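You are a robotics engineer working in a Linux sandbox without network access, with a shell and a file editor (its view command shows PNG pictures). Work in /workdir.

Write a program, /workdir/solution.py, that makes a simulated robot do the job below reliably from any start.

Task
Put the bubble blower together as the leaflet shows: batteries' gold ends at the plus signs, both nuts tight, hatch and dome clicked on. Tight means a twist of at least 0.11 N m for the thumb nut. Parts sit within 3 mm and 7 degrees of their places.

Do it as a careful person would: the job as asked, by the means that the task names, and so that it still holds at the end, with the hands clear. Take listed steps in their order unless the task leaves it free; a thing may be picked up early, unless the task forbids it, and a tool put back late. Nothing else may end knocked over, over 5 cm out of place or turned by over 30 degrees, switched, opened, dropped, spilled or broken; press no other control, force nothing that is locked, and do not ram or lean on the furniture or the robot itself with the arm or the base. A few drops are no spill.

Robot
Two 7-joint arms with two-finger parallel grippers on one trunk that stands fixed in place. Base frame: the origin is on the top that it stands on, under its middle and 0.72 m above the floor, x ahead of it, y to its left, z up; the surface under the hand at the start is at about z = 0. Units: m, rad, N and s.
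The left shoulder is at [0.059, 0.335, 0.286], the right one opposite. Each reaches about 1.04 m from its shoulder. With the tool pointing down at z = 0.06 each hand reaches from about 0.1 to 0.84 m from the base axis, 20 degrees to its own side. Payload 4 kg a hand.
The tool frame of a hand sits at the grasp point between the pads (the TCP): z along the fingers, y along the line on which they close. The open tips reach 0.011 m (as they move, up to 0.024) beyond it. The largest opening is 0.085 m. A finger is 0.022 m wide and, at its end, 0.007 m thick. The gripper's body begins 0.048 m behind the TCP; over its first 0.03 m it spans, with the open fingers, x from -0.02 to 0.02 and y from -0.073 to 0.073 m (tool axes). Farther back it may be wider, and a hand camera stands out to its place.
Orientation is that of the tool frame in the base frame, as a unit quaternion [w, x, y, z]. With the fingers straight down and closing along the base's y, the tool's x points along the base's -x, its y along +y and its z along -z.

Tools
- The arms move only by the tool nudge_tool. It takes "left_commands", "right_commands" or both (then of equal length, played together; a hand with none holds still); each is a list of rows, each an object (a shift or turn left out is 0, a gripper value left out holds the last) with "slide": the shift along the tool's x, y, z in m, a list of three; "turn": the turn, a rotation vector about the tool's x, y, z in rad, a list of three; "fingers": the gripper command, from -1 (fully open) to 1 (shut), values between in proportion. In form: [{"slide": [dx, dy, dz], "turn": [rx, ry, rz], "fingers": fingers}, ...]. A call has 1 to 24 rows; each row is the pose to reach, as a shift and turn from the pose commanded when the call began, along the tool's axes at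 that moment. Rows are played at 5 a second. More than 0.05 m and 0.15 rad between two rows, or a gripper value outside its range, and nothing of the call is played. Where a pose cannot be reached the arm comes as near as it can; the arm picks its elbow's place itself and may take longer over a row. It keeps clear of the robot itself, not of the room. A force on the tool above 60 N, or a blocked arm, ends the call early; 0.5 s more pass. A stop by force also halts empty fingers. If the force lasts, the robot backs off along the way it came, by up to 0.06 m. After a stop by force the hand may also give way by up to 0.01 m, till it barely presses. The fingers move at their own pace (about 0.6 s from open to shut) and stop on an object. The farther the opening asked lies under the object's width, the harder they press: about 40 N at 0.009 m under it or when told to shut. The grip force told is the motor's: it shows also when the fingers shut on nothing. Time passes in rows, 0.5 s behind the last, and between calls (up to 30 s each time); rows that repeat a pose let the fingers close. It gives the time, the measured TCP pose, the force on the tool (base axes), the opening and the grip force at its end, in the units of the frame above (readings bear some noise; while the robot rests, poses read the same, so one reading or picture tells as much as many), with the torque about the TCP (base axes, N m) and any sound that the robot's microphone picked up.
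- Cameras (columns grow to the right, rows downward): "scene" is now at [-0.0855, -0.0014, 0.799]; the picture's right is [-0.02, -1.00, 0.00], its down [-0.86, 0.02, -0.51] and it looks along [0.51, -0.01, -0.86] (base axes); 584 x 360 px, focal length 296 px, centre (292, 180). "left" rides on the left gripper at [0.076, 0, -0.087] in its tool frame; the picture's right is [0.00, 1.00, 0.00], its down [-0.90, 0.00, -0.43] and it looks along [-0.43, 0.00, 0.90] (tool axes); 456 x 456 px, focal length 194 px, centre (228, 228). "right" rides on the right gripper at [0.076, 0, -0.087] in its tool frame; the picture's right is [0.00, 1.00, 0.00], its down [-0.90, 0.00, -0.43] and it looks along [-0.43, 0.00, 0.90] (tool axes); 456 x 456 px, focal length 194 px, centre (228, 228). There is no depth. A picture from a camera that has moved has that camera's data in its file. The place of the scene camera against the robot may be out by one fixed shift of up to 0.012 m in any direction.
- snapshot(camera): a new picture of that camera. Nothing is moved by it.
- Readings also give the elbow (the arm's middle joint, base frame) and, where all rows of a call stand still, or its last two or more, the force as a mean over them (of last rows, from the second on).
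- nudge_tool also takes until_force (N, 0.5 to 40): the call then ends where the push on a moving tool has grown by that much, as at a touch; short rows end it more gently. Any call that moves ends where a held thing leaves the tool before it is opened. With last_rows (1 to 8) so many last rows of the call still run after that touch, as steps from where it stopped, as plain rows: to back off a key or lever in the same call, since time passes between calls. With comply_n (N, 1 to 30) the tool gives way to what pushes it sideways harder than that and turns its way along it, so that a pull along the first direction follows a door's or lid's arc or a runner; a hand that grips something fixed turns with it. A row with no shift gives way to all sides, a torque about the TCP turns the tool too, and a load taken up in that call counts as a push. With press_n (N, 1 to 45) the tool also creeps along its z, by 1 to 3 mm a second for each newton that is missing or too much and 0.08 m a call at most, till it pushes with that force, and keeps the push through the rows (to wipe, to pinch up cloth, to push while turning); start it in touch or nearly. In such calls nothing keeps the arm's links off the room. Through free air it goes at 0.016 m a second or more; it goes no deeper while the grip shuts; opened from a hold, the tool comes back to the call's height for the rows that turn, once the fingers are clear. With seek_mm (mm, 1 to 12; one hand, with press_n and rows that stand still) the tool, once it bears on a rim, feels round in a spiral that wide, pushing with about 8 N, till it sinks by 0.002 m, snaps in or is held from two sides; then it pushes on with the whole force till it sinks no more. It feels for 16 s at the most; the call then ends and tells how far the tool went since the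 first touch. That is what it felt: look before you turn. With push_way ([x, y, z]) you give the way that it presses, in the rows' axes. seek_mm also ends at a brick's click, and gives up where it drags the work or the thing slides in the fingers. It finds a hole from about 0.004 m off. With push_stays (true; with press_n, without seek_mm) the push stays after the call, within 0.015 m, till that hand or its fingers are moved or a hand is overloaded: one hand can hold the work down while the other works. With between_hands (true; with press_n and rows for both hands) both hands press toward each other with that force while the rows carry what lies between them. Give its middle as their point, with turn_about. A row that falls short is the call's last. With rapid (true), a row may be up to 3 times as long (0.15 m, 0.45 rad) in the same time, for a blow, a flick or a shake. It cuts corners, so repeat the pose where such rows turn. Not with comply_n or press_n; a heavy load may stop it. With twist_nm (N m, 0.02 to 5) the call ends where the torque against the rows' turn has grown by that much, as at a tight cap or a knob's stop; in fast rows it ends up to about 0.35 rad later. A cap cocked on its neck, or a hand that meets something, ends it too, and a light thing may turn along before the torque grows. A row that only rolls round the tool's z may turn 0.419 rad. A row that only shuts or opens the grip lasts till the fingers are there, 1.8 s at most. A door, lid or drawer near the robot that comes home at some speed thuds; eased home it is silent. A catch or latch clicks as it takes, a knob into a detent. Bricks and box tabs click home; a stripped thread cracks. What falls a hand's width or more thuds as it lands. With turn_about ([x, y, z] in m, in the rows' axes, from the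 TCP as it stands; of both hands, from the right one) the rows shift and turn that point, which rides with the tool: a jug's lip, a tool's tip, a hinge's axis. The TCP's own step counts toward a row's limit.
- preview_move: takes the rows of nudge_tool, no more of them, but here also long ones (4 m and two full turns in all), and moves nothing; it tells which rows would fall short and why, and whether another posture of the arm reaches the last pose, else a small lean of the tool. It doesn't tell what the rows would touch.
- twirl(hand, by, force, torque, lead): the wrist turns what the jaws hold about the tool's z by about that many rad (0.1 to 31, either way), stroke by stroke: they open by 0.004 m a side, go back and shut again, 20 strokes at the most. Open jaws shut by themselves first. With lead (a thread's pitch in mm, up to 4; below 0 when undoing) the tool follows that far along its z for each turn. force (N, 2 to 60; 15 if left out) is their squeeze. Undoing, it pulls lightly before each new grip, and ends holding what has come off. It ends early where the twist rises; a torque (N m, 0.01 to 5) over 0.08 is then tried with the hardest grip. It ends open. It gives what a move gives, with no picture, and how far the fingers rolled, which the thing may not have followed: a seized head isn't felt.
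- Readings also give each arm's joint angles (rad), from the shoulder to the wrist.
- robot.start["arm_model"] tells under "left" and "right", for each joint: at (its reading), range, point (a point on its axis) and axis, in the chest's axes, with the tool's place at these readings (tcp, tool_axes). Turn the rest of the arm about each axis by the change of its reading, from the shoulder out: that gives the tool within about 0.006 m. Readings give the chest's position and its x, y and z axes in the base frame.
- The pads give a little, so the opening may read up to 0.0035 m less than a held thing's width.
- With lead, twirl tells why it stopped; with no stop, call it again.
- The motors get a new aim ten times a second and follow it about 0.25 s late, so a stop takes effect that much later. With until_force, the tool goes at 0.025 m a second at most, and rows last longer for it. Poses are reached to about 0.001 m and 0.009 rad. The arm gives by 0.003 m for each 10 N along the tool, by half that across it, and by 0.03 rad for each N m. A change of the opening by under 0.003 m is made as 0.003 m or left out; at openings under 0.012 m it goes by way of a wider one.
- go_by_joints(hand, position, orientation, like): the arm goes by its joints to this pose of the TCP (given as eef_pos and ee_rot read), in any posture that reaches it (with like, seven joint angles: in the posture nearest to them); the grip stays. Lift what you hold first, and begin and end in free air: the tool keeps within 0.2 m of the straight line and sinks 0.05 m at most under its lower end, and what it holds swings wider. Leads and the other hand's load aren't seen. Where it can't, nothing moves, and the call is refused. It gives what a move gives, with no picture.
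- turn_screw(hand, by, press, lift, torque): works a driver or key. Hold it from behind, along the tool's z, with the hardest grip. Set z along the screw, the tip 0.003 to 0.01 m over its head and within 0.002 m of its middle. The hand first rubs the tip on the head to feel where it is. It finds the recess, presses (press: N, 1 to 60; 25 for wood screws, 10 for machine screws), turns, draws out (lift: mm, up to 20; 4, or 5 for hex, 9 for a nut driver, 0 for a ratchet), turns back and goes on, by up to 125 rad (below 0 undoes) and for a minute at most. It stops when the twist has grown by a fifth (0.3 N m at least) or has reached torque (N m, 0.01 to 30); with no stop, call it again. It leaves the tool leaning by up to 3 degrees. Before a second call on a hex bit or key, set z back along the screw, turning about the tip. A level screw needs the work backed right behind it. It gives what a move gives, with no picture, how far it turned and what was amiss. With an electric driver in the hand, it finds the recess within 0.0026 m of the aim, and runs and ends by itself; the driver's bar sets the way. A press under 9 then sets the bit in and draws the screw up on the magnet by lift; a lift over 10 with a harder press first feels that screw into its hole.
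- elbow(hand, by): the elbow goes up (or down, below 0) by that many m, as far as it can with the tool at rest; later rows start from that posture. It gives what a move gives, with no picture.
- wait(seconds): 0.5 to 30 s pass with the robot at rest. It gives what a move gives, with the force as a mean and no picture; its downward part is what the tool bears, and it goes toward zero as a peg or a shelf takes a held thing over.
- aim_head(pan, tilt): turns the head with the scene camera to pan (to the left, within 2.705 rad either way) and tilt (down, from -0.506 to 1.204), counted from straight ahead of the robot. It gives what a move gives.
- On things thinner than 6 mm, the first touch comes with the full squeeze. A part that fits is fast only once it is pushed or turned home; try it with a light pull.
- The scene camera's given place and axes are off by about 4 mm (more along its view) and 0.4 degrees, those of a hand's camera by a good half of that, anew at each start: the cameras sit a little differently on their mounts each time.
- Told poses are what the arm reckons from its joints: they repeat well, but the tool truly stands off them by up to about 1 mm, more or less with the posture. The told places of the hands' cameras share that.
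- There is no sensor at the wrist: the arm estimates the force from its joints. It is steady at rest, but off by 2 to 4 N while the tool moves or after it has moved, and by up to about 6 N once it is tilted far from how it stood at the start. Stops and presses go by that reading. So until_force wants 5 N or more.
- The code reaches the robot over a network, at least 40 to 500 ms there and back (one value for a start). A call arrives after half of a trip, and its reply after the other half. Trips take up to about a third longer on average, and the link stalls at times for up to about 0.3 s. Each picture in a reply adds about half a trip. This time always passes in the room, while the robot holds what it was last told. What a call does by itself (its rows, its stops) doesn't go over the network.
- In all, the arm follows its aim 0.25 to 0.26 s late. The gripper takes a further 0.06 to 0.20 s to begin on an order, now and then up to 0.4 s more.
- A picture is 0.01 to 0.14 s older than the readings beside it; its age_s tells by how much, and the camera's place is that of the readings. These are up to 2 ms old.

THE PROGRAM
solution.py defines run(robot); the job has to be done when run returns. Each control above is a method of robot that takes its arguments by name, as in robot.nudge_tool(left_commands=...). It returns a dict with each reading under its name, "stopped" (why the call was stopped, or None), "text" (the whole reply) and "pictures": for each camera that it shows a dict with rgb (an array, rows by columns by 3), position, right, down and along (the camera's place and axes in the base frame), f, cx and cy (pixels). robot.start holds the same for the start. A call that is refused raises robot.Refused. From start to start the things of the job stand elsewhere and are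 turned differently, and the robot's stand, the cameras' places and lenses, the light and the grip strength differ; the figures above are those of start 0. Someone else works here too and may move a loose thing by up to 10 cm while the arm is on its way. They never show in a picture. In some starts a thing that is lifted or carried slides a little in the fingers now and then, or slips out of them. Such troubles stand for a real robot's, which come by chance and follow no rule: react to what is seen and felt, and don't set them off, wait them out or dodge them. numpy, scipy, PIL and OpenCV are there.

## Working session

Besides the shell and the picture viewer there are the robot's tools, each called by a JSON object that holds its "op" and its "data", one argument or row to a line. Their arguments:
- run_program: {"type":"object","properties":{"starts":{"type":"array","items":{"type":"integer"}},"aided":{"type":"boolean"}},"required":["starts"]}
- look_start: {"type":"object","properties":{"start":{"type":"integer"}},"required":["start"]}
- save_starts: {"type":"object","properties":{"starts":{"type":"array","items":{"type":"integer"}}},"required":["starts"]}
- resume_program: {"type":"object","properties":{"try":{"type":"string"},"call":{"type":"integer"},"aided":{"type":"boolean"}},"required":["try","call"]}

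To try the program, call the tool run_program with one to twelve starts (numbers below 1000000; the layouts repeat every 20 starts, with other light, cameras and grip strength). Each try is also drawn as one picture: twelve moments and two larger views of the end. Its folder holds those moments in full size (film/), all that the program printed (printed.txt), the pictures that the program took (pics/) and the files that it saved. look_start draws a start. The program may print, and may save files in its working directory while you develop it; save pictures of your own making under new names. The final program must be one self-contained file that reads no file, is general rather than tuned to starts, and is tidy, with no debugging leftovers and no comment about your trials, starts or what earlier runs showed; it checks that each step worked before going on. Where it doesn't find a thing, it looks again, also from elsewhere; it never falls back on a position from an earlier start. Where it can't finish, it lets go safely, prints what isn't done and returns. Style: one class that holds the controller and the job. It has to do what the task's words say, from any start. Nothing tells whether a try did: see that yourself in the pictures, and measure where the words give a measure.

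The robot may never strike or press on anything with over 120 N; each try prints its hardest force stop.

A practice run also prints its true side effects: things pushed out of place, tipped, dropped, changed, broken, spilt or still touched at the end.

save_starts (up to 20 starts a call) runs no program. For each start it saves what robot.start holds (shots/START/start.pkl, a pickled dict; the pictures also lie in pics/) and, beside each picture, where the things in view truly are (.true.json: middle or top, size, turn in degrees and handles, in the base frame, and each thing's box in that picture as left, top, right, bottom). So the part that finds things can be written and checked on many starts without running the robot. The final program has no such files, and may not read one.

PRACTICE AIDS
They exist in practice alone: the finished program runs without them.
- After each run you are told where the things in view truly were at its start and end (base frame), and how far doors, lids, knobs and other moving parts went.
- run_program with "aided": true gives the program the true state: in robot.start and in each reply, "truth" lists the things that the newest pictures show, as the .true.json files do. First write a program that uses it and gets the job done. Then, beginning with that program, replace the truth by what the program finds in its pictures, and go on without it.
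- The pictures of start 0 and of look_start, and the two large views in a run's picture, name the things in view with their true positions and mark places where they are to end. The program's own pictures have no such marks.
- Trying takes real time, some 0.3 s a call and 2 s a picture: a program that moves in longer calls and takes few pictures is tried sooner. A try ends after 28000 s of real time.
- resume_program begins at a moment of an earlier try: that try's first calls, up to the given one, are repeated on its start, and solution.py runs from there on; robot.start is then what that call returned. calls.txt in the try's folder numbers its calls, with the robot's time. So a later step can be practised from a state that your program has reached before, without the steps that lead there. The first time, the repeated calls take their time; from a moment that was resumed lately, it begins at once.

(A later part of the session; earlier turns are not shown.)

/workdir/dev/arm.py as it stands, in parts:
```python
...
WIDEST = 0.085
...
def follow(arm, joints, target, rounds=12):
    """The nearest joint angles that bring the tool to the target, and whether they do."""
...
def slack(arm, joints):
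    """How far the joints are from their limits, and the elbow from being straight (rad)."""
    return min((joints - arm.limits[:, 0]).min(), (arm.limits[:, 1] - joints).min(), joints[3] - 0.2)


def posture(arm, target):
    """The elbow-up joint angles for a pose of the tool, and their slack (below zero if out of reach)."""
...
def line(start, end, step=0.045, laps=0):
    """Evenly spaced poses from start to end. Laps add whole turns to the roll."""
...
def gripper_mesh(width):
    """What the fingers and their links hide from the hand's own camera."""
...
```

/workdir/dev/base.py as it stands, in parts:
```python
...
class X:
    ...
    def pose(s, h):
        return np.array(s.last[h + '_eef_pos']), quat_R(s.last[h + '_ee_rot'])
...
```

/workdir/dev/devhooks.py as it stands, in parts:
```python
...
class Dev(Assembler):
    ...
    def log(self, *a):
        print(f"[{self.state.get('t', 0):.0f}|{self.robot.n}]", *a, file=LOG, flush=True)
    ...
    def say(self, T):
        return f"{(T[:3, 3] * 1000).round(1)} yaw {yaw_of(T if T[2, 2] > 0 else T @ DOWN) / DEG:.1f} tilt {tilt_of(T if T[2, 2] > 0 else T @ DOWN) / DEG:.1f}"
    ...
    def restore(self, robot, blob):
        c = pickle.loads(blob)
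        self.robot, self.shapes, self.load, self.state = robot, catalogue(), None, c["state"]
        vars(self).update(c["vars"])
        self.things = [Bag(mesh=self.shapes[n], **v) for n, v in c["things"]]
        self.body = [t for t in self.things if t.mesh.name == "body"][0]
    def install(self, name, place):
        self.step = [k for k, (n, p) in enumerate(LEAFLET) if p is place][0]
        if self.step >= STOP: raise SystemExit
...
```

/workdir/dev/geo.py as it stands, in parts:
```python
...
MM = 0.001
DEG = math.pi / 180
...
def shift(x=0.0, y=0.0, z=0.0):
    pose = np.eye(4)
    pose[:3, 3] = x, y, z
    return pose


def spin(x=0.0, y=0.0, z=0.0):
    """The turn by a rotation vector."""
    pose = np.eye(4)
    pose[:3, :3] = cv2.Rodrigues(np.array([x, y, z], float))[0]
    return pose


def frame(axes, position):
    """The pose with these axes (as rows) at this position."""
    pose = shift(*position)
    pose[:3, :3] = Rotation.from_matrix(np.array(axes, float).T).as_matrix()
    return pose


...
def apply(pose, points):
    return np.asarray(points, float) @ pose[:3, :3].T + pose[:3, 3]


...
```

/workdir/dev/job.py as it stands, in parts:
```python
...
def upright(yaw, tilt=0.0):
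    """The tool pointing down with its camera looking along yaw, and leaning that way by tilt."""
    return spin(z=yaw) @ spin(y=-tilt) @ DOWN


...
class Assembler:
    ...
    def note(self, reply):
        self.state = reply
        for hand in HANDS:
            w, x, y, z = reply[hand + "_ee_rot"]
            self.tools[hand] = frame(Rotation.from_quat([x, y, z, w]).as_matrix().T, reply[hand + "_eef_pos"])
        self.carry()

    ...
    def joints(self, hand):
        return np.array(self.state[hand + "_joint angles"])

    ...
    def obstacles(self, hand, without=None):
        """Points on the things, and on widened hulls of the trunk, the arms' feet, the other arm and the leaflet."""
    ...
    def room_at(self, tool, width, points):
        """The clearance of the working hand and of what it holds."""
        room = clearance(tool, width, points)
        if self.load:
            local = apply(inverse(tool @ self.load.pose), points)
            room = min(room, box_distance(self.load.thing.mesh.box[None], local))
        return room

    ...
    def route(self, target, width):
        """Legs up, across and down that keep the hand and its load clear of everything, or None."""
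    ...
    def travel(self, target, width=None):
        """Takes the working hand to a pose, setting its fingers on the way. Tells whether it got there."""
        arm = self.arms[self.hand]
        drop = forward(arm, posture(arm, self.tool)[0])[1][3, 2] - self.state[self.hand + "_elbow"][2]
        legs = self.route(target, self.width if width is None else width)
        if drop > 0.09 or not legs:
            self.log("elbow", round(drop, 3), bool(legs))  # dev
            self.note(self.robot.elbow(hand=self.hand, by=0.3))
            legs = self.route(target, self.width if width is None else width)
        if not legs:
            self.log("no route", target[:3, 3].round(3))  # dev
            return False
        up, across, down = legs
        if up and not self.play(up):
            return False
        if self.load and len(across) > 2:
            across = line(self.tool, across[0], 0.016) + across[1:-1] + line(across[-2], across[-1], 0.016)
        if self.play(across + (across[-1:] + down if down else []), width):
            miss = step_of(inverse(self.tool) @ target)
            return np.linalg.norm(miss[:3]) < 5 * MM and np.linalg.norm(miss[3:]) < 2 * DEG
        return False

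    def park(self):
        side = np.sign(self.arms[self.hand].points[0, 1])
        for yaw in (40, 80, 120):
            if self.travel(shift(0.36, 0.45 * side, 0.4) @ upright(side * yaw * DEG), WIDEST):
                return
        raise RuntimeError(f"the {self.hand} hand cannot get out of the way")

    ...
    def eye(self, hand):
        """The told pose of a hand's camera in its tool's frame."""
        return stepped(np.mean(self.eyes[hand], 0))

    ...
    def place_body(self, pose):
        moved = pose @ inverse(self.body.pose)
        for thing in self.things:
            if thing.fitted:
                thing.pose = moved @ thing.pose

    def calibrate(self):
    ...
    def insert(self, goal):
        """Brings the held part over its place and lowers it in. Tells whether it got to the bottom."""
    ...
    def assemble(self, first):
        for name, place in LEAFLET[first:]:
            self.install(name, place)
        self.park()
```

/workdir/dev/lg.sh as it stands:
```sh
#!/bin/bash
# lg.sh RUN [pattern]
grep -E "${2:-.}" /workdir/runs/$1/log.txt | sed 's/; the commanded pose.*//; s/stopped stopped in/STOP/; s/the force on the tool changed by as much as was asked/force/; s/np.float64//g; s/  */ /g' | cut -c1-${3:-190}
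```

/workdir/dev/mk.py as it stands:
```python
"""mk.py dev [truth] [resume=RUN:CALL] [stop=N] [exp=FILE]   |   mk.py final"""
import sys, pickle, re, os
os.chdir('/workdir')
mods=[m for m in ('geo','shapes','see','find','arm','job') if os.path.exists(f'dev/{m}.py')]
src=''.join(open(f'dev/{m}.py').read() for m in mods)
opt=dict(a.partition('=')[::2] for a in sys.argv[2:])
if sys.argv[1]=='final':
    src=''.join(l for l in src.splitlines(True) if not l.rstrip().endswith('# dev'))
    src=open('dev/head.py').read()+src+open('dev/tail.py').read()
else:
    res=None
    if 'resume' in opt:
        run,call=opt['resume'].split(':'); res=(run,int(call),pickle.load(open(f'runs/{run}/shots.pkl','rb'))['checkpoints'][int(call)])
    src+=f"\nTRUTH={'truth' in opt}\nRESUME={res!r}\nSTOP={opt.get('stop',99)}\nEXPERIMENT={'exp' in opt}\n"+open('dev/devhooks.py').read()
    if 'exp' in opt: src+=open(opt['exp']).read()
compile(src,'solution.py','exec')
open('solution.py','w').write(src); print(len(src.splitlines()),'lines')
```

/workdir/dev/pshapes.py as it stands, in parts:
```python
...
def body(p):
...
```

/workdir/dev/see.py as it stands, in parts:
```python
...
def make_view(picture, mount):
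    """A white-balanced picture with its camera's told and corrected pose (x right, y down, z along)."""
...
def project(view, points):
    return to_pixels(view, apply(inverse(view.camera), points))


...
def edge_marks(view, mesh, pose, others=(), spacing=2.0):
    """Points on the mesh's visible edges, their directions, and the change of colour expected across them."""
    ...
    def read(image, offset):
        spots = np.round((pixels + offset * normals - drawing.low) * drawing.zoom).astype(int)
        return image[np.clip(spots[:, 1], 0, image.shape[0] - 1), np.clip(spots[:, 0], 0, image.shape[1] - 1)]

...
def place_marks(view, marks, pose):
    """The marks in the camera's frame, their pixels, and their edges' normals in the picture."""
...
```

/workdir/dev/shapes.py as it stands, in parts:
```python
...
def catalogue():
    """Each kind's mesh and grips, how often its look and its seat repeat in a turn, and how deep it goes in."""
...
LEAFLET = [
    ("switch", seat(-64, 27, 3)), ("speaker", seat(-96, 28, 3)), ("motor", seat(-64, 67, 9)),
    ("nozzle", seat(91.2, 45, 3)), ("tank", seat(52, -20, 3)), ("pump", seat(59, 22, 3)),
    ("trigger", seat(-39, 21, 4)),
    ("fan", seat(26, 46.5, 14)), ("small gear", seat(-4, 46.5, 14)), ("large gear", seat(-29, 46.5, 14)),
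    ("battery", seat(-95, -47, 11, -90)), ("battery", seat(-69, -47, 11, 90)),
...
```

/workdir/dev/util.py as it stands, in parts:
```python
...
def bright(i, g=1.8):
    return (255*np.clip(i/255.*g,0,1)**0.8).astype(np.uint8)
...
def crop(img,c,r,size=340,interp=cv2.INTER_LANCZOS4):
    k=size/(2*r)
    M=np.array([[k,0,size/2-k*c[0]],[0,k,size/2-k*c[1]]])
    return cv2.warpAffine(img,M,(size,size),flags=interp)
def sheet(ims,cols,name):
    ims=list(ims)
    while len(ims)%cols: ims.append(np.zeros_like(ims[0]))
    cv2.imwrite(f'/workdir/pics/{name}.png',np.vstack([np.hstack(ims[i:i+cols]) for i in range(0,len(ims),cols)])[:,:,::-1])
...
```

View /workdir/pics/ov.png

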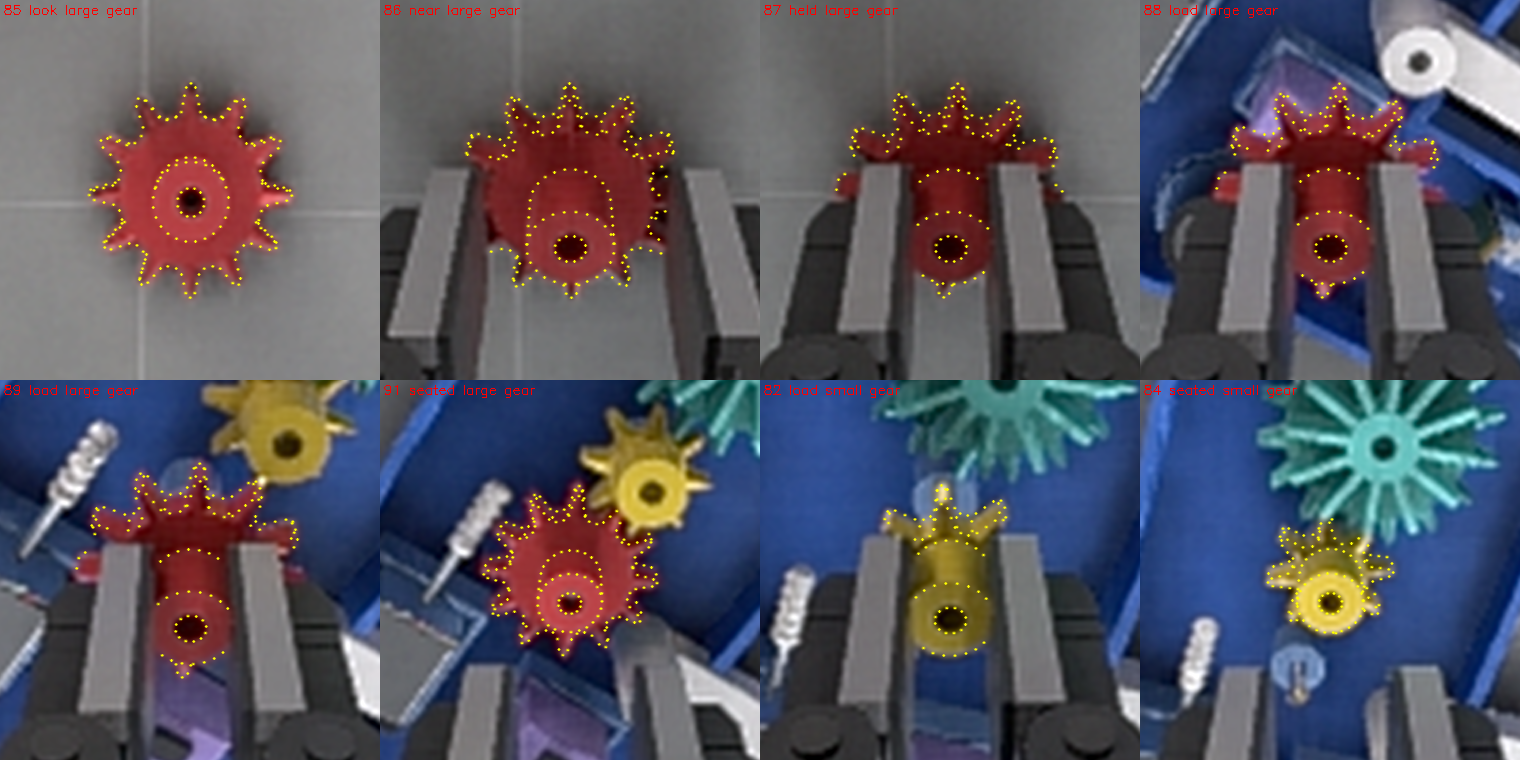

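```bash
cd /workdir; python - <<'EOF'
p='/workdir/dev/job.py'; s=open(p).read()
s=s.replace('''            if thing.fitted:
                thing.pose = moved @ thing.pose
''','''            if thing.fitted:
                thing.pose = pose if thing is self.body else moved @ thing.pose
''')
open(p,'w').write(s)
EOF
cat > solution.py <<'EOF'
import numpy as np, cv2
def run(robot):
    def p(r): 
        print(r.get('t'), (r.get('stopped') or '')[:60], r.get('right_eef_pos'), r.get('right_width'), r.get('right_grasp_force'), [(t['centre'],t['yaw'],t['tilt']) for t in r.get('truth') or [] if t['name'] in('toy switch',)])
    p(robot.start)
    for i in range(3):
        p(robot.wait(seconds=1.0)); p(robot.snapshot(camera='right'))
    q=robot.start['right_ee_rot']
    from scipy.spatial.transform import Rotation as R
    M=R.from_quat([*q[1:],q[0]]).as_matrix()
    d=M.T@np.array([0.03,0.0,0])
    for i in range(3):
        p(robot.nudge_tool(right_commands=[{"slide":(d*k).tolist()} for k in (1,2,3)])); p(robot.snapshot(camera='right'))
EOF
```

```text
(no output)
```

{"op": "resume_program", "data": {
  "try": "011_start28",
  "call": 41,
  "aided": true
}}

```text
start 28: the program ran to its end; ended at 78 s after 12 calls; force stops 0; side effects: blower switch is still touched; picture: runs/012_start28/film.png
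truly, at the start (base frame, m): bubble blower body middle [0.512, 0.046, 0.029], turned -180.0 degrees; toy motor middle [0.44, -0.071, 0.014], turned 167.0 degrees; soap pump middle [0.25, 0.173, 0.014], turned 112.0 degrees; toy speaker middle [0.171, 0.08, 0.017], turned 25.0 degrees; soap tank middle [0.171, 0.215, 0.014], turned 79.0 degrees; toy trigger middle [0.099, 0.101, 0.019], turned 130.0 degrees; large gear middle [0.268, 0.014, 0.015], turned -12.0 degrees; small gear middle [0.348, 0.185, 0.009], turned 135.0 degrees; bubble blower cover middle [0.793, 0.046, 0.026], turned -180.0 degrees; fan wheel middle [0.33, 0.038, 0.015], turned -180.0 degrees; bubble nozzle middle [0.259, -0.069, 0.02], turned -134.0 degrees; battery middle [0.84, -0.086, 0.013], turned -180.0 degrees; toy switch middle [0.085, 0.159, 0.013], turned 130.0 degrees; battery middle [0.755, -0.086, 0.013], turned -180.0 degrees; thumb nut middle [0.388, -0.177, 0.014], turned 46.0 degrees; thumb nut middle [0.258, -0.194, 0.014], turned 46.0 degrees
truly, at the end (base frame, m): bubble blower body middle [0.512, 0.046, 0.029], turned -180.0 degrees; toy motor middle [0.44, -0.071, 0.014], turned 167.0 degrees; soap pump middle [0.25, 0.173, 0.014], turned 112.0 degrees; toy speaker middle [0.171, 0.08, 0.017], turned 25.0 degrees; soap tank middle [0.171, 0.215, 0.014], turned 79.0 degrees; toy trigger middle [0.099, 0.101, 0.019], turned 130.0 degrees; large gear middle [0.268, 0.014, 0.015], turned -12.0 degrees; small gear middle [0.348, 0.185, 0.009], turned 135.0 degrees; bubble blower cover middle [0.793, 0.046, 0.026], turned -180.0 degrees; fan wheel middle [0.33, 0.038, 0.015], turned -180.0 degrees; bubble nozzle middle [0.259, -0.069, 0.02], turned -134.0 degrees;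 battery middle [0.84, -0.086, 0.013], turned -180.0 degrees; toy switch middle [0.353, 0.161, 0.056], turned 131.0 degrees; battery middle [0.755, -0.086, 0.013], turned -180.0 degrees; thumb nut middle [0.388, -0.177, 0.014], turned 46.0 degrees; thumb nut middle [0.258, -0.194, 0.014], turned 46.0 degrees
67.0  [0.0838, 0.1598, 0.0813] 0.012 39.4 [([0.083, 0.16, 0.057], 130.0, 0)]
68.7  [0.0838, 0.1598, 0.0808] 0.012 39.7 [([0.083, 0.16, 0.057], 130.0, 0)]
None  None None None [([0.083, 0.16, 0.057], 130.0, 0)]
70.8  [0.0838, 0.1598, 0.0808] 0.012 40.3 [([0.083, 0.16, 0.057], 130.0, 0)]
None  None None None [([0.083, 0.16, 0.057], 130.0, 0)]
72.8  [0.0838, 0.1598, 0.0808] 0.012 39.8 [([0.083, 0.16, 0.057], 130.0, 0)]
None  None None None [([0.083, 0.16, 0.057], 130.0, 0)]
74.7  [0.1747, 0.1596, 0.0802] 0.012 40.0 [([0.174, 0.16, 0.056], 131.0, 0)]
None  None None None [([0.174, 0.16, 0.057], 131.0, 0)]
76.3  [0.264, 0.161, 0.0799] 0.012 39.6 [([0.264, 0.161, 0.056], 131.0, 0)]
None  None None None [([0.264, 0.161, 0.056], 131.0, 0)]
77.9  [0.3533, 0.1603, 0.0793] 0.012 39.6 [([0.353, 0.16, 0.055], 131.0, 0)]
None  None None None [([0.354, 0.16, 0.056], 131.0, 0)]
```

```bash
cd /workdir; cat > solution.py <<'EOF'
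def run(robot):
    print(robot.start['text'][:1500])
    print([(t['centre'],t['yaw'],t['tilt']) for t in robot.start.get('truth') or [] if t['name'] in('toy switch',)])
EOF
```

```text
(no output)
```

{"op": "resume_program", "data": {
  "try": "011_start28",
  "call": 42,
  "aided": true
}}

```text
start 28: the program ran to its end; ended at 72 s after 0 calls; force stops 0; side effects: blower switch is still touched; picture: runs/013_start28/film.png
truly, at the start (base frame, m): bubble blower body middle [0.512, 0.046, 0.029], turned -180.0 degrees; toy motor middle [0.44, -0.071, 0.014], turned 167.0 degrees; soap pump middle [0.25, 0.173, 0.014], turned 112.0 degrees; toy speaker middle [0.171, 0.08, 0.017], turned 25.0 degrees; soap tank middle [0.171, 0.215, 0.014], turned 79.0 degrees; toy trigger middle [0.099, 0.101, 0.019], turned 130.0 degrees; large gear middle [0.268, 0.014, 0.015], turned -12.0 degrees; small gear middle [0.348, 0.185, 0.009], turned 135.0 degrees; bubble blower cover middle [0.793, 0.046, 0.026], turned -180.0 degrees; fan wheel middle [0.33, 0.038, 0.015], turned -180.0 degrees; bubble nozzle middle [0.259, -0.069, 0.02], turned -134.0 degrees; battery middle [0.84, -0.086, 0.013], turned -180.0 degrees; toy switch middle [0.085, 0.159, 0.013], turned 130.0 degrees; battery middle [0.755, -0.086, 0.013], turned -180.0 degrees; thumb nut middle [0.388, -0.177, 0.014], turned 46.0 degrees; thumb nut middle [0.258, -0.194, 0.014], turned 46.0 degrees
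truly, at the end (base frame, m): bubble blower body middle [0.512, 0.046, 0.029], turned -180.0 degrees; toy motor middle [0.44, -0.071, 0.014], turned 167.0 degrees; soap pump middle [0.25, 0.173, 0.014], turned 112.0 degrees; toy speaker middle [0.171, 0.08, 0.017], turned 25.0 degrees; soap tank middle [0.171, 0.215, 0.014], turned 79.0 degrees; toy trigger middle [0.099, 0.101, 0.019], turned 130.0 degrees; large gear middle [0.268, 0.014, 0.015], turned -12.0 degrees; small gear middle [0.348, 0.185, 0.009], turned 135.0 degrees; bubble blower cover middle [0.793, 0.046, 0.026], turned -180.0 degrees; fan wheel middle [0.33, 0.038, 0.015], turned -180.0 degrees; bubble nozzle middle [0.259, -0.069, 0.02], turned -134.0 degrees; battery middle [0.84, -0.086, 0.013], turned -180.0 degrees; toy switch middle [0.575, -0.008, 0.074], turned 0.0 degrees; battery middle [0.755, -0.086, 0.013], turned -180.0 degrees; thumb nut middle [0.388, -0.177, 0.014], turned 46.0 degrees; thumb nut middle [0.258, -0.194, 0.014], turned 46.0 degrees
t: 71.7
left_eef_pos: [0.3604, 0.4508, 0.3993]
left_ee_rot: [0.001, -0.342, 0.94, -0.002]
left_contact_force: [0.8, 0.1, -1.6]
left_moment: [-0.04, 0.07, -0.06]
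left_width: 0.0853
left_grasp_force: 0.1
left_joint angles: [-1.489, 0.543, -1.831, 1.515, 0.529, 1.747, 2.166]
left_elbow: [0.064, 0.543, 0.649]
right_eef_pos: [0.5746, -0.0091, 0.0973]
right_ee_rot: [-0.001, 0.708, 0.706, 0.001]
right_contact_force: [-0.2, -1.1, -0.1]
right_moment: [0.07, 0.0, -0.01]
right_width: 0.012
right_grasp_force: 39.4
right_joint angles: [0.457, 0.902, -0.208, 1.152, 0.182, 1.101, 0.899]
right_elbow: [0.358, -0.1888, 0.5468]
right joints allow a turn about the tool's z of: [4.538, -2.443]
chest position: [-0.0002, -0.0, 0.2858]
chest axes: [[1.0, 0.0, 0.0], [0.0, 1.0, 0.0], [0.0, 0.0, 1.0]]
head pan, tilt: [-0.007, 1.014]
[([0.574, -0.009, 0.073], 0.0, 0)]
```

```bash
cd /workdir; python - <<'EOF'
p='/workdir/dev/devhooks.py'; s=open(p).read()
s=s.replace('''        self.body = [t for t in self.things if t.mesh.name == "body"][0]
''','''        self.body = [t for t in self.things if t.mesh.name == "body"][0]
        for t in self.things: t.pose = frame(t.pose[:3, :3].T, t.pose[:3, 3])
''')
open(p,'w').write(s)
EOF
cat > dev/off.py <<'EOF'
"""offline access to checkpoints"""
import sys, pickle, os, numpy as np, time
os.chdir('/tmp')
mods=[m for m in ('geo','shapes','see','find','arm','job') if os.path.exists(f'/workdir/dev/{m}.py')]
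TRUTH=False;RESUME=None;STOP=99;EXPERIMENT=False
for m in mods+['devhooks']: exec(compile(open(f'/workdir/dev/{m}.py').read(),f'/workdir/dev/{m}.py','exec'))
LOG=sys.stdout
sys.path.insert(0,'/workdir/dev')
from util import bright, crop, sheet
SH=catalogue()
def load(run): return pickle.load(open(f'/workdir/runs/{run}/shots.pkl','rb'))
def job_at(run,call):
    j=Dev.__new__(Dev); j.restore(Bag(n=call),load(run)['checkpoints'][call]); return j
def view_of(s):
    v=make_view(s['picture'], s['mount'] if s['mount'] is not None else np.eye(4)); v.tool=s['tool']; v.screens=[(gripper_mesh(s['width']),s['tool'])]; return v
EOF
cat > /tmp/a.py <<'EOF'
exec(open('/workdir/dev/off.py').read())
j=job_at('011_start20',171)
arm=j.arms['left']; print(arm.limits.round(2).T, j.joints('left'), j.say(j.tool))
for yaw in (152,-178):
    T=shift(0.26,0.014,0.087)@upright(yaw*DEG); q,s=posture(arm,T); print(q.round(2),s)
    for laps in (-1,0,1):
        q=j.joints('left'); ok=True
        for P in line(j.tool,T,0.048,laps):
            q,r=follow(arm,q,P); ok&=r
        print(yaw,laps,q.round(2),ok,slack(arm,q))
j=job_at('011_start20',191)
arm=j.arms['right']; print(j.joints('right'), j.say(j.tools['right']))
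for yaw in (-117,):
    T=shift(0.175,0.204,0.082)@upright(yaw*DEG); q,s=posture(arm,T); print(q.round(2),s)
    for laps in (-1,0,1):
        q=j.joints('right'); ok=True
        for P in line(j.tools['right'],T,0.048,laps):
            q,r=follow(arm,q,P); ok&=r
        print(yaw,laps,q.round(2),ok,slack(arm,q))
EOF
python /tmp/a.py
```

```text
[[-3.05 -2.2  -3.05  0.03 -3.05 -2.04 -3.05]
 [ 3.05  2.2   3.05  2.53  3.05  2.04  3.05]] [-2.121 -1.061 -1.957  1.386 -0.979  1.337 -0.454] [540.8  63.2  97.4] yaw -143.0 tilt 0.2
[ 1.    0.49 -0.    2.06  0.    0.59 -0.52] 0.47094285477768283
152 -1 [-1.37 -1.45 -1.24  2.03 -1.31  1.8  -5.48] True -2.4274033931668146
152 0 [-1.47 -0.74 -2.05  2.04 -0.86  0.91  0.38] True 0.49482336188772313
152 1 [-2.64 -0.56 -3.75  2.08  0.53  0.66  5.3 ] True -2.2473297932577605
[ 1.    0.49 -0.    2.06  0.    0.59 -1.04] 0.4708267092584304
-178 -1 [-1.38 -1.49 -1.21  2.03 -1.33  1.85 -5.99] True -2.939304365610494
-178 0 [-1.42 -0.81 -1.94  2.03 -0.93  1.   -0.07] True 0.49602572880399265
-178 1 [-2.54 -0.53 -3.61  2.07  0.4   0.62  4.9 ] True -1.8506462524423686
[-1.271  0.061 -0.942  1.524  0.052  1.581  2.77 ] [ 357.6 -448.4  400.3] yaw -40.2 tilt 0.2
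[ 1.36  0.78  0.01  1.45 -0.01  0.91 -0.25] 1.085471487795177
-117 -1 [ 0.8   1.17 -1.26  1.42  1.12  1.35  5.28] True -2.223181682264605
-117 0 [-1.21 -1.28 -1.63  1.42 -1.27  1.56  0.57] True 0.4819644541066368
-117 1 [-1.88 -1.97  0.18  1.45 -0.32  3.69 -3.64] True -1.6494931266623745
```

```bash
cd /workdir; cat > /tmp/a.py <<'EOF'
exec(open('/workdir/dev/off.py').read())
j=job_at('011_start20',171)
T=shift(0.26,0.014,0.087)@upright(152*DEG)
print(j.route(T,0.046) is not None)
pts=j.obstacles('left')
print([round(j.room_at(P,0.046,pts)*1000) for P in line(j.tool,T,0.016)])
j.log=print
D=load('011_start20')
for n in range(60,80): print(n, D['shots'][n]['call'], D['shots'][n]['hand'], j.say(D['shots'][n]['tool']))
EOF
python /tmp/a.py; dev/lg.sh 011_start20 | sed -n '/== fan/,+12p' | head -14
```

```text
True
[30, 30, 29, 21, 21, 21, 30, 30, 30, 30, 30, 30, 30, 30, 30, 30, 30, 30]
60 154 left [583.3 150.9  91.9] yaw 63.5 tilt 0.7
61 156 left [136.1  91.9  97. ] yaw 111.7 tilt 0.2
62 159 left [147.6  63.   47.2] yaw 111.7 tilt 0.2
63 161 left [147.6  63.   47.3] yaw 111.7 tilt 0.2
64 164 left [517.8  46.5 102.7] yaw -143.9 tilt 0.3
65 166 left [540.6  63.2  76.6] yaw -142.4 tilt 0.3
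66 168 left [541.1  62.8  52.4] yaw -142.5 tilt 0.2
67 171 left [540.8  63.2  97.4] yaw -143.0 tilt 0.2
68 176 left [201.   10.7  87.4] yaw -177.4 tilt 0.2
69 179 left [261.2  14.5  37. ] yaw -177.6 tilt 0.4
70 181 left [261.2  14.3  37.3] yaw -177.6 tilt 0.3
71 184 left [521.4 118.7  94.1] yaw -153.4 tilt 0.4
72 186 left [547.5 133.2  68.5] yaw -154.0 tilt 0.2
73 188 left [547.9 131.7  52.4] yaw -154.0 tilt 0.2
74 191 left [547.8 131.7  97.3] yaw -154.0 tilt 0.2
75 198 right [235.7 206.8  86.5] yaw 2.9 tilt 11.9
76 201 right [174.3 202.5  33.6] yaw 3.3 tilt 12.0
77 203 right [174.4 202.6  33.9] yaw 3.3 tilt 12.0
78 210 right [343.2  19.2  88. ] yaw -86.7 tilt 0.3
79 213 right [339.7  77.7  38.2] yaw -87.5 tilt 0.2
[249|171] == fan ('left', 1.2, True, '[260. 14. 37.1] yaw 152.0 tilt 0.0')
[249|171] elbow 0.102 True
[252|172] no route [0.207 0.042 0.087]
[252|172] elbow 0.005 False
[254|173] no route [0.234 0.028 0.087]
[254|173] elbow 0.005 False
[255|174] no route [0.26 0.014 0.087]
[255|174] == fan ('left', 1.2, True, '[260. 14. 37.1] yaw -178.0 tilt 0.0')
[258|176] look fan #68 [260.4 14.2 5.7] yaw 17.3 tilt 0.2 0.79
[262|179] near fan #69 [260.3 14.1 5.4] yaw 17.1 tilt 0.3 0.76
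[264|181] held fan #70 [260.3 14. 5.4] yaw 16.7 tilt 0.3 0.73
[264|181] width 0.0325 0.032 34.9 in hand [-0.8 0.3 0.9] yaw 0.7 tilt 0.1
[269|184] load fan #71 [521. 117.9 62.1] yaw 41.6 tilt 0.5 0.73 0.25
```

```bash
cd /workdir; python - <<'EOF'
p='/workdir/dev/job.py'; s=open(p).read()
old=s[s.index('        arm = self.arms[self.hand]\n        drop = forward'):s.index('        if not legs:\n            self.log("no route"')]
new='''        joints = self.joints(self.hand)
        legs = self.route(target, self.width if width is None else width)
        if not legs or abs(joints[2]) > 0.6 and joints[1] > 0.2:
            self.log("elbow", joints.round(2), bool(legs))  # dev
            self.note(self.robot.elbow(hand=self.hand, by=0.3))
            legs = self.route(target, self.width if width is None else width)
'''
s=s.replace(old,new)
s=s.replace('''            if self.travel(shift(0.36, 0.45 * side, 0.4) @ upright(side * yaw * DEG), WIDEST):
                return
''','''            if self.travel(shift(0.48, 0.55 * side, 0.36) @ upright(side * yaw * DEG), WIDEST):
                if abs(self.joints(self.hand)[2]) > 1.2:
                    self.log("untwist", self.joints(self.hand).round(2))  # dev
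                    self.note(self.robot.go_by_joints(
                        hand=self.hand, position=self.state[self.hand + "_eef_pos"],
                        orientation=self.state[self.hand + "_ee_rot"],
                        like=posture(self.arms[self.hand], self.tool)[0].tolist()))
                return
''')
open(p,'w').write(s)
EOF
cat > /tmp/e1.py <<'EOF'
def experiment(job):
    B = shift(0.576,0.086,0.006) @ spin(z=63.3*DEG) @ shift(*-job.body.mesh.middle[:2])
    job.body.pose = B
    for t in job.things:
        if t.fitted and t is not job.body: t.pose = B @ dict(LEAFLET)[t.mesh.name]
    job.assemble(job.step)
EOF
python dev/mk.py dev truth resume=011_start20:242 exp=/tmp/e1.py
```

```text
1291 lines
```

{"op": "resume_program", "data": {
  "try": "011_start20",
  "call": 242,
  "aided": true
}}

```text
start 20: the program ran to its end; ended at 575 s after 149 calls; force stops 0; side effects: none; picture: runs/014_start20/film.png
truly, at the start (base frame, m): bubble blower body middle [0.576, 0.087, 0.029], turned 63.0 degrees; toy motor middle [0.478, -0.115, 0.014], turned 110.0 degrees; soap pump middle [0.201, 0.012, 0.02], turned -149.0 degrees; toy speaker middle [0.231, 0.184, 0.011], turned 149.0 degrees; soap tank middle [0.348, 0.182, 0.014], turned -130.0 degrees; toy trigger middle [0.135, 0.047, 0.019], turned -38.0 degrees; large gear middle [0.403, 0.073, 0.015], turned 32.0 degrees; small gear middle [0.175, 0.204, 0.009], turned 33.0 degrees; bubble blower cover middle [0.866, 0.098, 0.026], turned 153.0 degrees; fan wheel middle [0.26, 0.014, 0.015], turned 17.0 degrees; bubble nozzle middle [0.09, -0.099, 0.02], turned -24.0 degrees; battery middle [0.84, -0.086, 0.013], turned 180.0 degrees; toy switch middle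 [0.081, 0.09, 0.019], turned 156.0 degrees; battery middle [0.755, -0.086, 0.013], turned 180.0 degrees; thumb nut middle [0.403, -0.123, 0.014], turned -29.0 degrees; thumb nut middle [0.287, -0.119, 0.014], turned -48.0 degrees
truly, at the end (base frame, m): bubble blower body middle [0.576, 0.086, 0.029], turned 63.0 degrees; toy motor middle [0.494, 0.072, 0.024], turned 63.0 degrees; soap pump middle [0.583, 0.15, 0.024], turned -117.0 degrees; toy speaker middle [0.509, 0.014, 0.021], turned 124.0 degrees; soap tank middle [0.617, 0.124, 0.024], turned -116.0 degrees; toy trigger middle [0.558, 0.052, 0.023], turned 63.0 degrees; large gear middle [0.522, 0.082, 0.03], turned 33.0 degrees; bubble blower cover middle [0.862, 0.089, 0.026], turned 153.0 degrees; fan wheel middle [0.547, 0.131, 0.03], turned 41.0 degrees; bubble nozzle middle [0.584, 0.201, 0.024], turned 64.0 degrees; battery middle [0.588, 0.004, 0.025], turned 154.0 degrees; battery middle [0.577, -0.019, 0.028], turned -25.0 degrees; thumb nut middle [0.403, -0.123, 0.014], turned -29.0 degrees; thumb nut middle [0.287, -0.119, 0.014], turned -48.0 degrees; battery hatch middle [0.172, -0.063, 0.016], turned -32.0 degrees; gold dome middle [0.59, -0.161, 0.014], turned -145.0 degrees
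RuntimeError('the cover is not in its place') wall 357 cpu 10
```

```bash
cd /workdir; dev/lg.sh 014_start20 | head -70
```

```text
[362|242] CHECKPOINT 10 battery
[362|242] == battery ('right', 4.5, True, '[753.6 -86. 34.7] yaw -0.0 tilt 12.0')
[367|244] look battery #0 [754.8 -86.7 4.6] yaw -180.0 tilt 0.1 0.77
[370|247] near battery #1 [754.9 -86.6 4.6] yaw 180.0 tilt 0.3 0.79
[372|249] held battery #2 [756.4 -88.1 4.6] yaw -179.8 tilt 0.3 0.77
[372|249] width 0.0139 0.014 34.9 in hand [-2.3 -0.2 -0.1] yaw 0.3 tilt 0.3
[372|249] elbow [ 0.17 1.23 -0.64 0.79 0.78 1.1 2.46] True
[383|254] load battery #3 [549. -7.4 61.7] yaw -26.6 tilt 0.2 0.75 0.43
[383|254] body body #3 [575.4 86.1 6.1] yaw 63.6 tilt 0.0 0.76 [-1.2 0.6 0.1] yaw 0.3 tilt 0.0
[385|256] load battery #4 [575.6 -20.5 31.4] yaw -26.5 tilt 0.3 0.75 0.18
[385|256] body body #4 [575.4 86.1 6.1] yaw 63.6 tilt 0.1 0.75 [-0. -0. 0.] yaw -0.0 tilt 0.0
[387|258] insert [0. 0.] [-0.2 0.8 3.9] yaw -0.1 tilt 0.2 [-0.1, 0.7, -1.0] tool [-0.28 -0.7 0.18]
[390|261] body body #6 [575.3 86.1 6.2] yaw 63.5 tilt 0.1 0.76 [-0. 0.1 0. ] yaw -0.1 tilt 0.0
[390|261] seated battery #6 [574.8 -19.5 17.8] yaw -24.4 tilt 1.8 0.77 [-0.3 0.3 0.7] yaw 2.1 tilt 1.8 [([-94.1, -48.6, 22.0], -88, 45)]
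[390|261] CHECKPOINT 11 battery
[390|261] == battery ('right', 5.5, True, '[837. -86. 35.3] yaw -0.0 tilt 24.0')
[398|264] look battery #7 [839.5 -86.7 4.7] yaw 179.9 tilt 0.1 0.81
[402|267] near battery #8 [839.5 -86.6 4.8] yaw -179.9 tilt 0.3 0.8
[404|269] held battery #9 [839.4 -87.5 4.8] yaw -179.8 tilt 0.2 0.79
[404|269] width 0.0136 0.014 34.6 in hand [-1. 0.2 0.5] yaw -0.4 tilt 0.2
[408|271] STOP row 10 (right hand): the held thing left the tool
[424|280] elbow [ 1. 0.84 1.05 1.4 -0.73 1.32 -1.5 ] True
[428|283] elbow [ 0.81 0.86 0.28 0.98 -0.22 1.33 -2.14] False
[430|284] no route [0.54 0.227 0.171]
[430|284] elbow [ 0.81 0.86 0.28 0.98 -0.22 1.32 -2.14] False
[432|285] no route [0.24 0.247 0.171]
[438|289] == battery ('right', 4.9, True, '[667. -51. 33.7] yaw 136.0 tilt 12.0')
[442|291] look battery #17 [665.2 -50.9 3.7] yaw -43.7 tilt 0.2 0.79
[445|294] near battery #18 [665.2 -51. 5. ] yaw -43.5 tilt 0.2 0.77
[447|296] held battery #19 [664.1 -51.3 5. ] yaw -43.7 tilt 0.1 0.78
[447|296] width 0.0139 0.014 34.6 in hand [-1.8 -0.3 -1.3] yaw 0.3 tilt 0.3
[449|298] STOP row 1 (right hand): the held thing left the tool
[458|303] elbow [ 0.43 1.15 -0.69 0.61 0.92 1.06 2.52] True
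[474|309] elbow [ 1. 0.83 1.03 1.4 -0.71 1.31 -1.51] True
[478|312] elbow [ 0.89 0.88 0.49 0.98 -0.38 1.36 -2.05] False
[480|313] no route [0.54 0.227 0.171]
[480|313] elbow [ 0.81 0.86 0.3 0.98 -0.23 1.33 -2.13] False
[482|314] no route [0.24 0.247 0.171]
[488|318] == battery ('right', 4.8, True, '[665. -59. 34.7] yaw 134.0 tilt 12.0')
[491|320] look battery #27 [663.5 -59.1 4.4] yaw -46.0 tilt 0.3 0.78
[494|323] near battery #28 [663.5 -59.2 5.1] yaw -45.6 tilt 0.2 0.77
[495|325] held battery #29 [662.9 -59.6 5.1] yaw -45.9 tilt 0.1 0.76
[495|325] width 0.0136 0.014 34.4 in hand [-2. -0.3 -0. ] yaw -0.1 tilt 0.2
[504|329] load battery #30 [613.6 -10.3 62.1] yaw 153.1 tilt 0.2 0.77 0.18
[504|329] body body #30 [575.7 86.3 6.3] yaw 63.6 tilt 0.1 0.76 [ 0.4 -0.3 0.1] yaw 0.0 tilt 0.0
[506|331] load battery #31 [587. 3.1 31.1] yaw 153.6 tilt 0.3 0.77 0.32
[506|331] body body #31 [575.7 86.2 6.4] yaw 63.6 tilt 0.1 0.75 [-0.1 -0. 0.1] yaw 0.0 tilt 0.0
[508|333] insert [0. 0.] [-0.2 -0.1 4. ] yaw 0.0 tilt 0.2 [0.2, 2.3, -1.7] tool [-0.06 0.07 0.05]
[511|336] body body #33 [575.9 86.3 6.3] yaw 63.5 tilt 0.1 0.76 [ 0.2 -0.1 -0.2] yaw -0.0 tilt 0.1
[511|336] seated battery #33 [587.2 3.6 17.6] yaw 153.9 tilt 0.5 0.79 [0.1 0. 0.4] yaw 0.4 tilt 0.6 [([-68.6, -47.9, 19.0], 91, 75), ([-94.1, -48.6, 22.0], -88, 45)]
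[511|336] CHECKPOINT 12 cover
[511|336] == cover ('left', 6.4, True, '[856.9 58.3 54. ] yaw -27.0 tilt 24.0')
[521|339] look cover #34 [855.9 104.2 4.9] yaw 153.3 tilt 0.1 0.77
[524|342] near cover #35 [855.7 104.3 5.2] yaw 153.4 tilt 0.3 0.73
[526|344] held cover #36 [855.4 103.3 5.3] yaw 153.4 tilt 0.3 0.7
[526|344] width 0.036 0.0324 35.2 in hand [-0.4 -1.7 0.6] yaw -0.2 tilt 0.2
[528|346] == cover ('left', 4.5, True, '[857.3 59.5 53.3] yaw -26.6 tilt 23.9')
[529|348] look cover #37 [855.2 103. 5. ] yaw 153.4 tilt 0.2 0.77
[532|351] near cover #38 [855.4 103.1 5.2] yaw 153.4 tilt 0.2 0.71
[534|353] held cover #39 [854.4 101.1 5.2] yaw 153.4 tilt 0.4 0.66
[534|353] width 0.036 0.0324 34.5 in hand [-2.2 -1.5 -0.1] yaw -0.1 tilt 0.5
[537|355] == cover ('left', 4.5, True, '[857. 58.3 53.2] yaw -26.6 tilt 23.9')
[538|357] look cover #40 [854.6 100.4 4.9] yaw 153.4 tilt 0.1 0.77
[541|360] near cover #41 [854.6 100.6 5.3] yaw 153.4 tilt 0.2 0.71
[543|362] held cover #42 [854. 99. 5.3] yaw 153.3 tilt 0.4 0.7
[543|362] width 0.036 0.0324 34.6 in hand [-1.1 -1.6 -0.6] yaw 0.0 tilt 0.4
[546|364] == cover ('left', 4.5, True, '[856.2 55.8 53.3] yaw -26.5 tilt 23.9')
[547|366] look cover #43 [854. 98.9 5. ] yaw 153.3 tilt 0.2 0.77
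[550|369] near cover #44 [854.1 99.1 5.2] yaw 153.4 tilt 0.2 0.72
[552|371] held cover #45 [853.8 98.2 5.3] yaw 153.4 tilt 0.4 0.69
```

```bash
cd /workdir; python dev/ov.py 014_start20 2:held,4:load,6:seated,33:seated,34:look,35:near,36:held,36; python - <<'EOF'
exec(open('/workdir/dev/off.py').read())
D=load('014_start20'); ims=[]
for n,lab in ((34,'look'),(35,'near'),(36,'held')):
    f=[f for f in D['fits'] if f['views'][-1]==n and f['label']==lab][0]; v=view_of(D['shots'][n])
    c=project(v,apply(f['pose'],np.array([-24,39.5,28])*MM)); ims.append(crop(bright(np.clip(v.rgb,0,255),1.2),c,50,500))
sheet(ims,3,'c')
EOF
```

```text
(no output)
```

View /workdir/pics/ov.png

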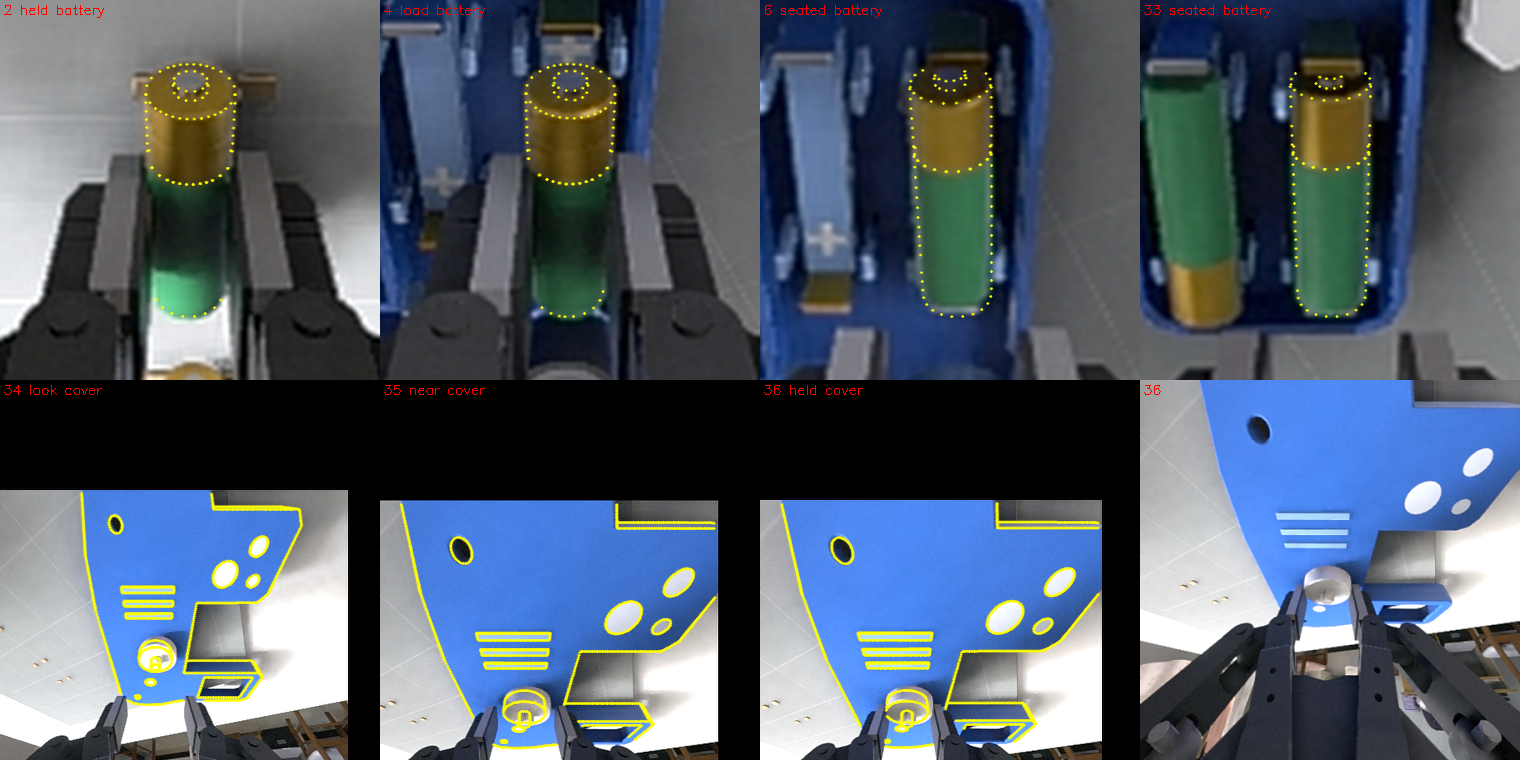

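View /workdir/pics/c.png

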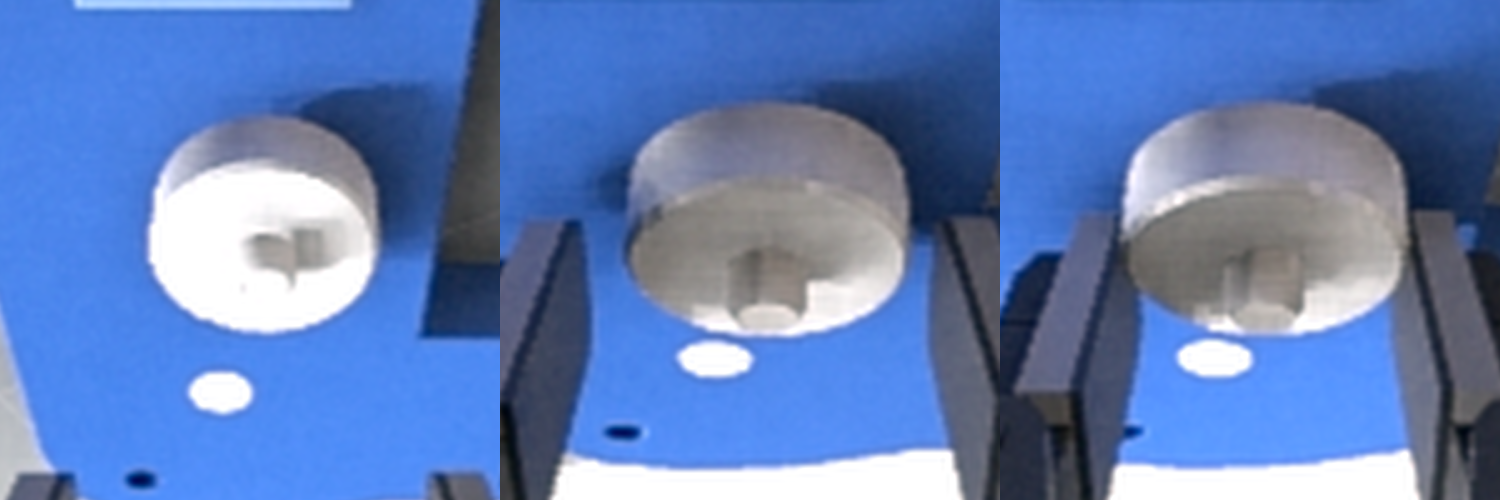

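```bash
cd /workdir; cat >> dev/off.py <<'EOF'
def tile(v, mesh, pose, others=(), label='', size=380, r=None, at=None, gain=1.4):
    c=project(v, apply(pose,mesh.corners)); mid=(c.min(0)+c.max(0))/2 if at is None else project(v,apply(pose,np.array(at)*MM))
    r=r or min(228,max(30,(c.max(0)-c.min(0)).max()*0.7))
    im=crop(bright(np.clip(v.rgb,0,255),gain),mid,r,size).copy()
    m=edge_marks(v,mesh,pose,others); _,px,_=place_marks(v,m,pose)
    for p in (px-mid)*size/(2*r)+size/2: cv2.circle(im,(int(round(p[0]*4)),int(round(p[1]*4))),4,(255,0,255),-1,cv2.LINE_AA,2)
    cv2.putText(im,label,(3,14),0,0.45,(255,0,0),1); return im
def getfit(D,n,lab):
    f=[f for f in D['fits'] if f['views'] and f['views'][-1]==n and f['label']==lab][0]
    return view_of(D['shots'][n]), SH[f['name']], f['pose'], [(SH[a],p) for a,p in f['others'] if a]
EOF
python - <<'EOF'
exec(open('/workdir/dev/off.py').read())
D=load('014_start20'); ims=[]
for n,lab in ((34,'look'),(35,'near'),(36,'held')):
    ims.append(tile(*getfit(D,n,lab),size=500,r=45,at=(-24,39.5,28),gain=1))
sheet(ims,3,'c')
EOF
```

```text
(no output)
```

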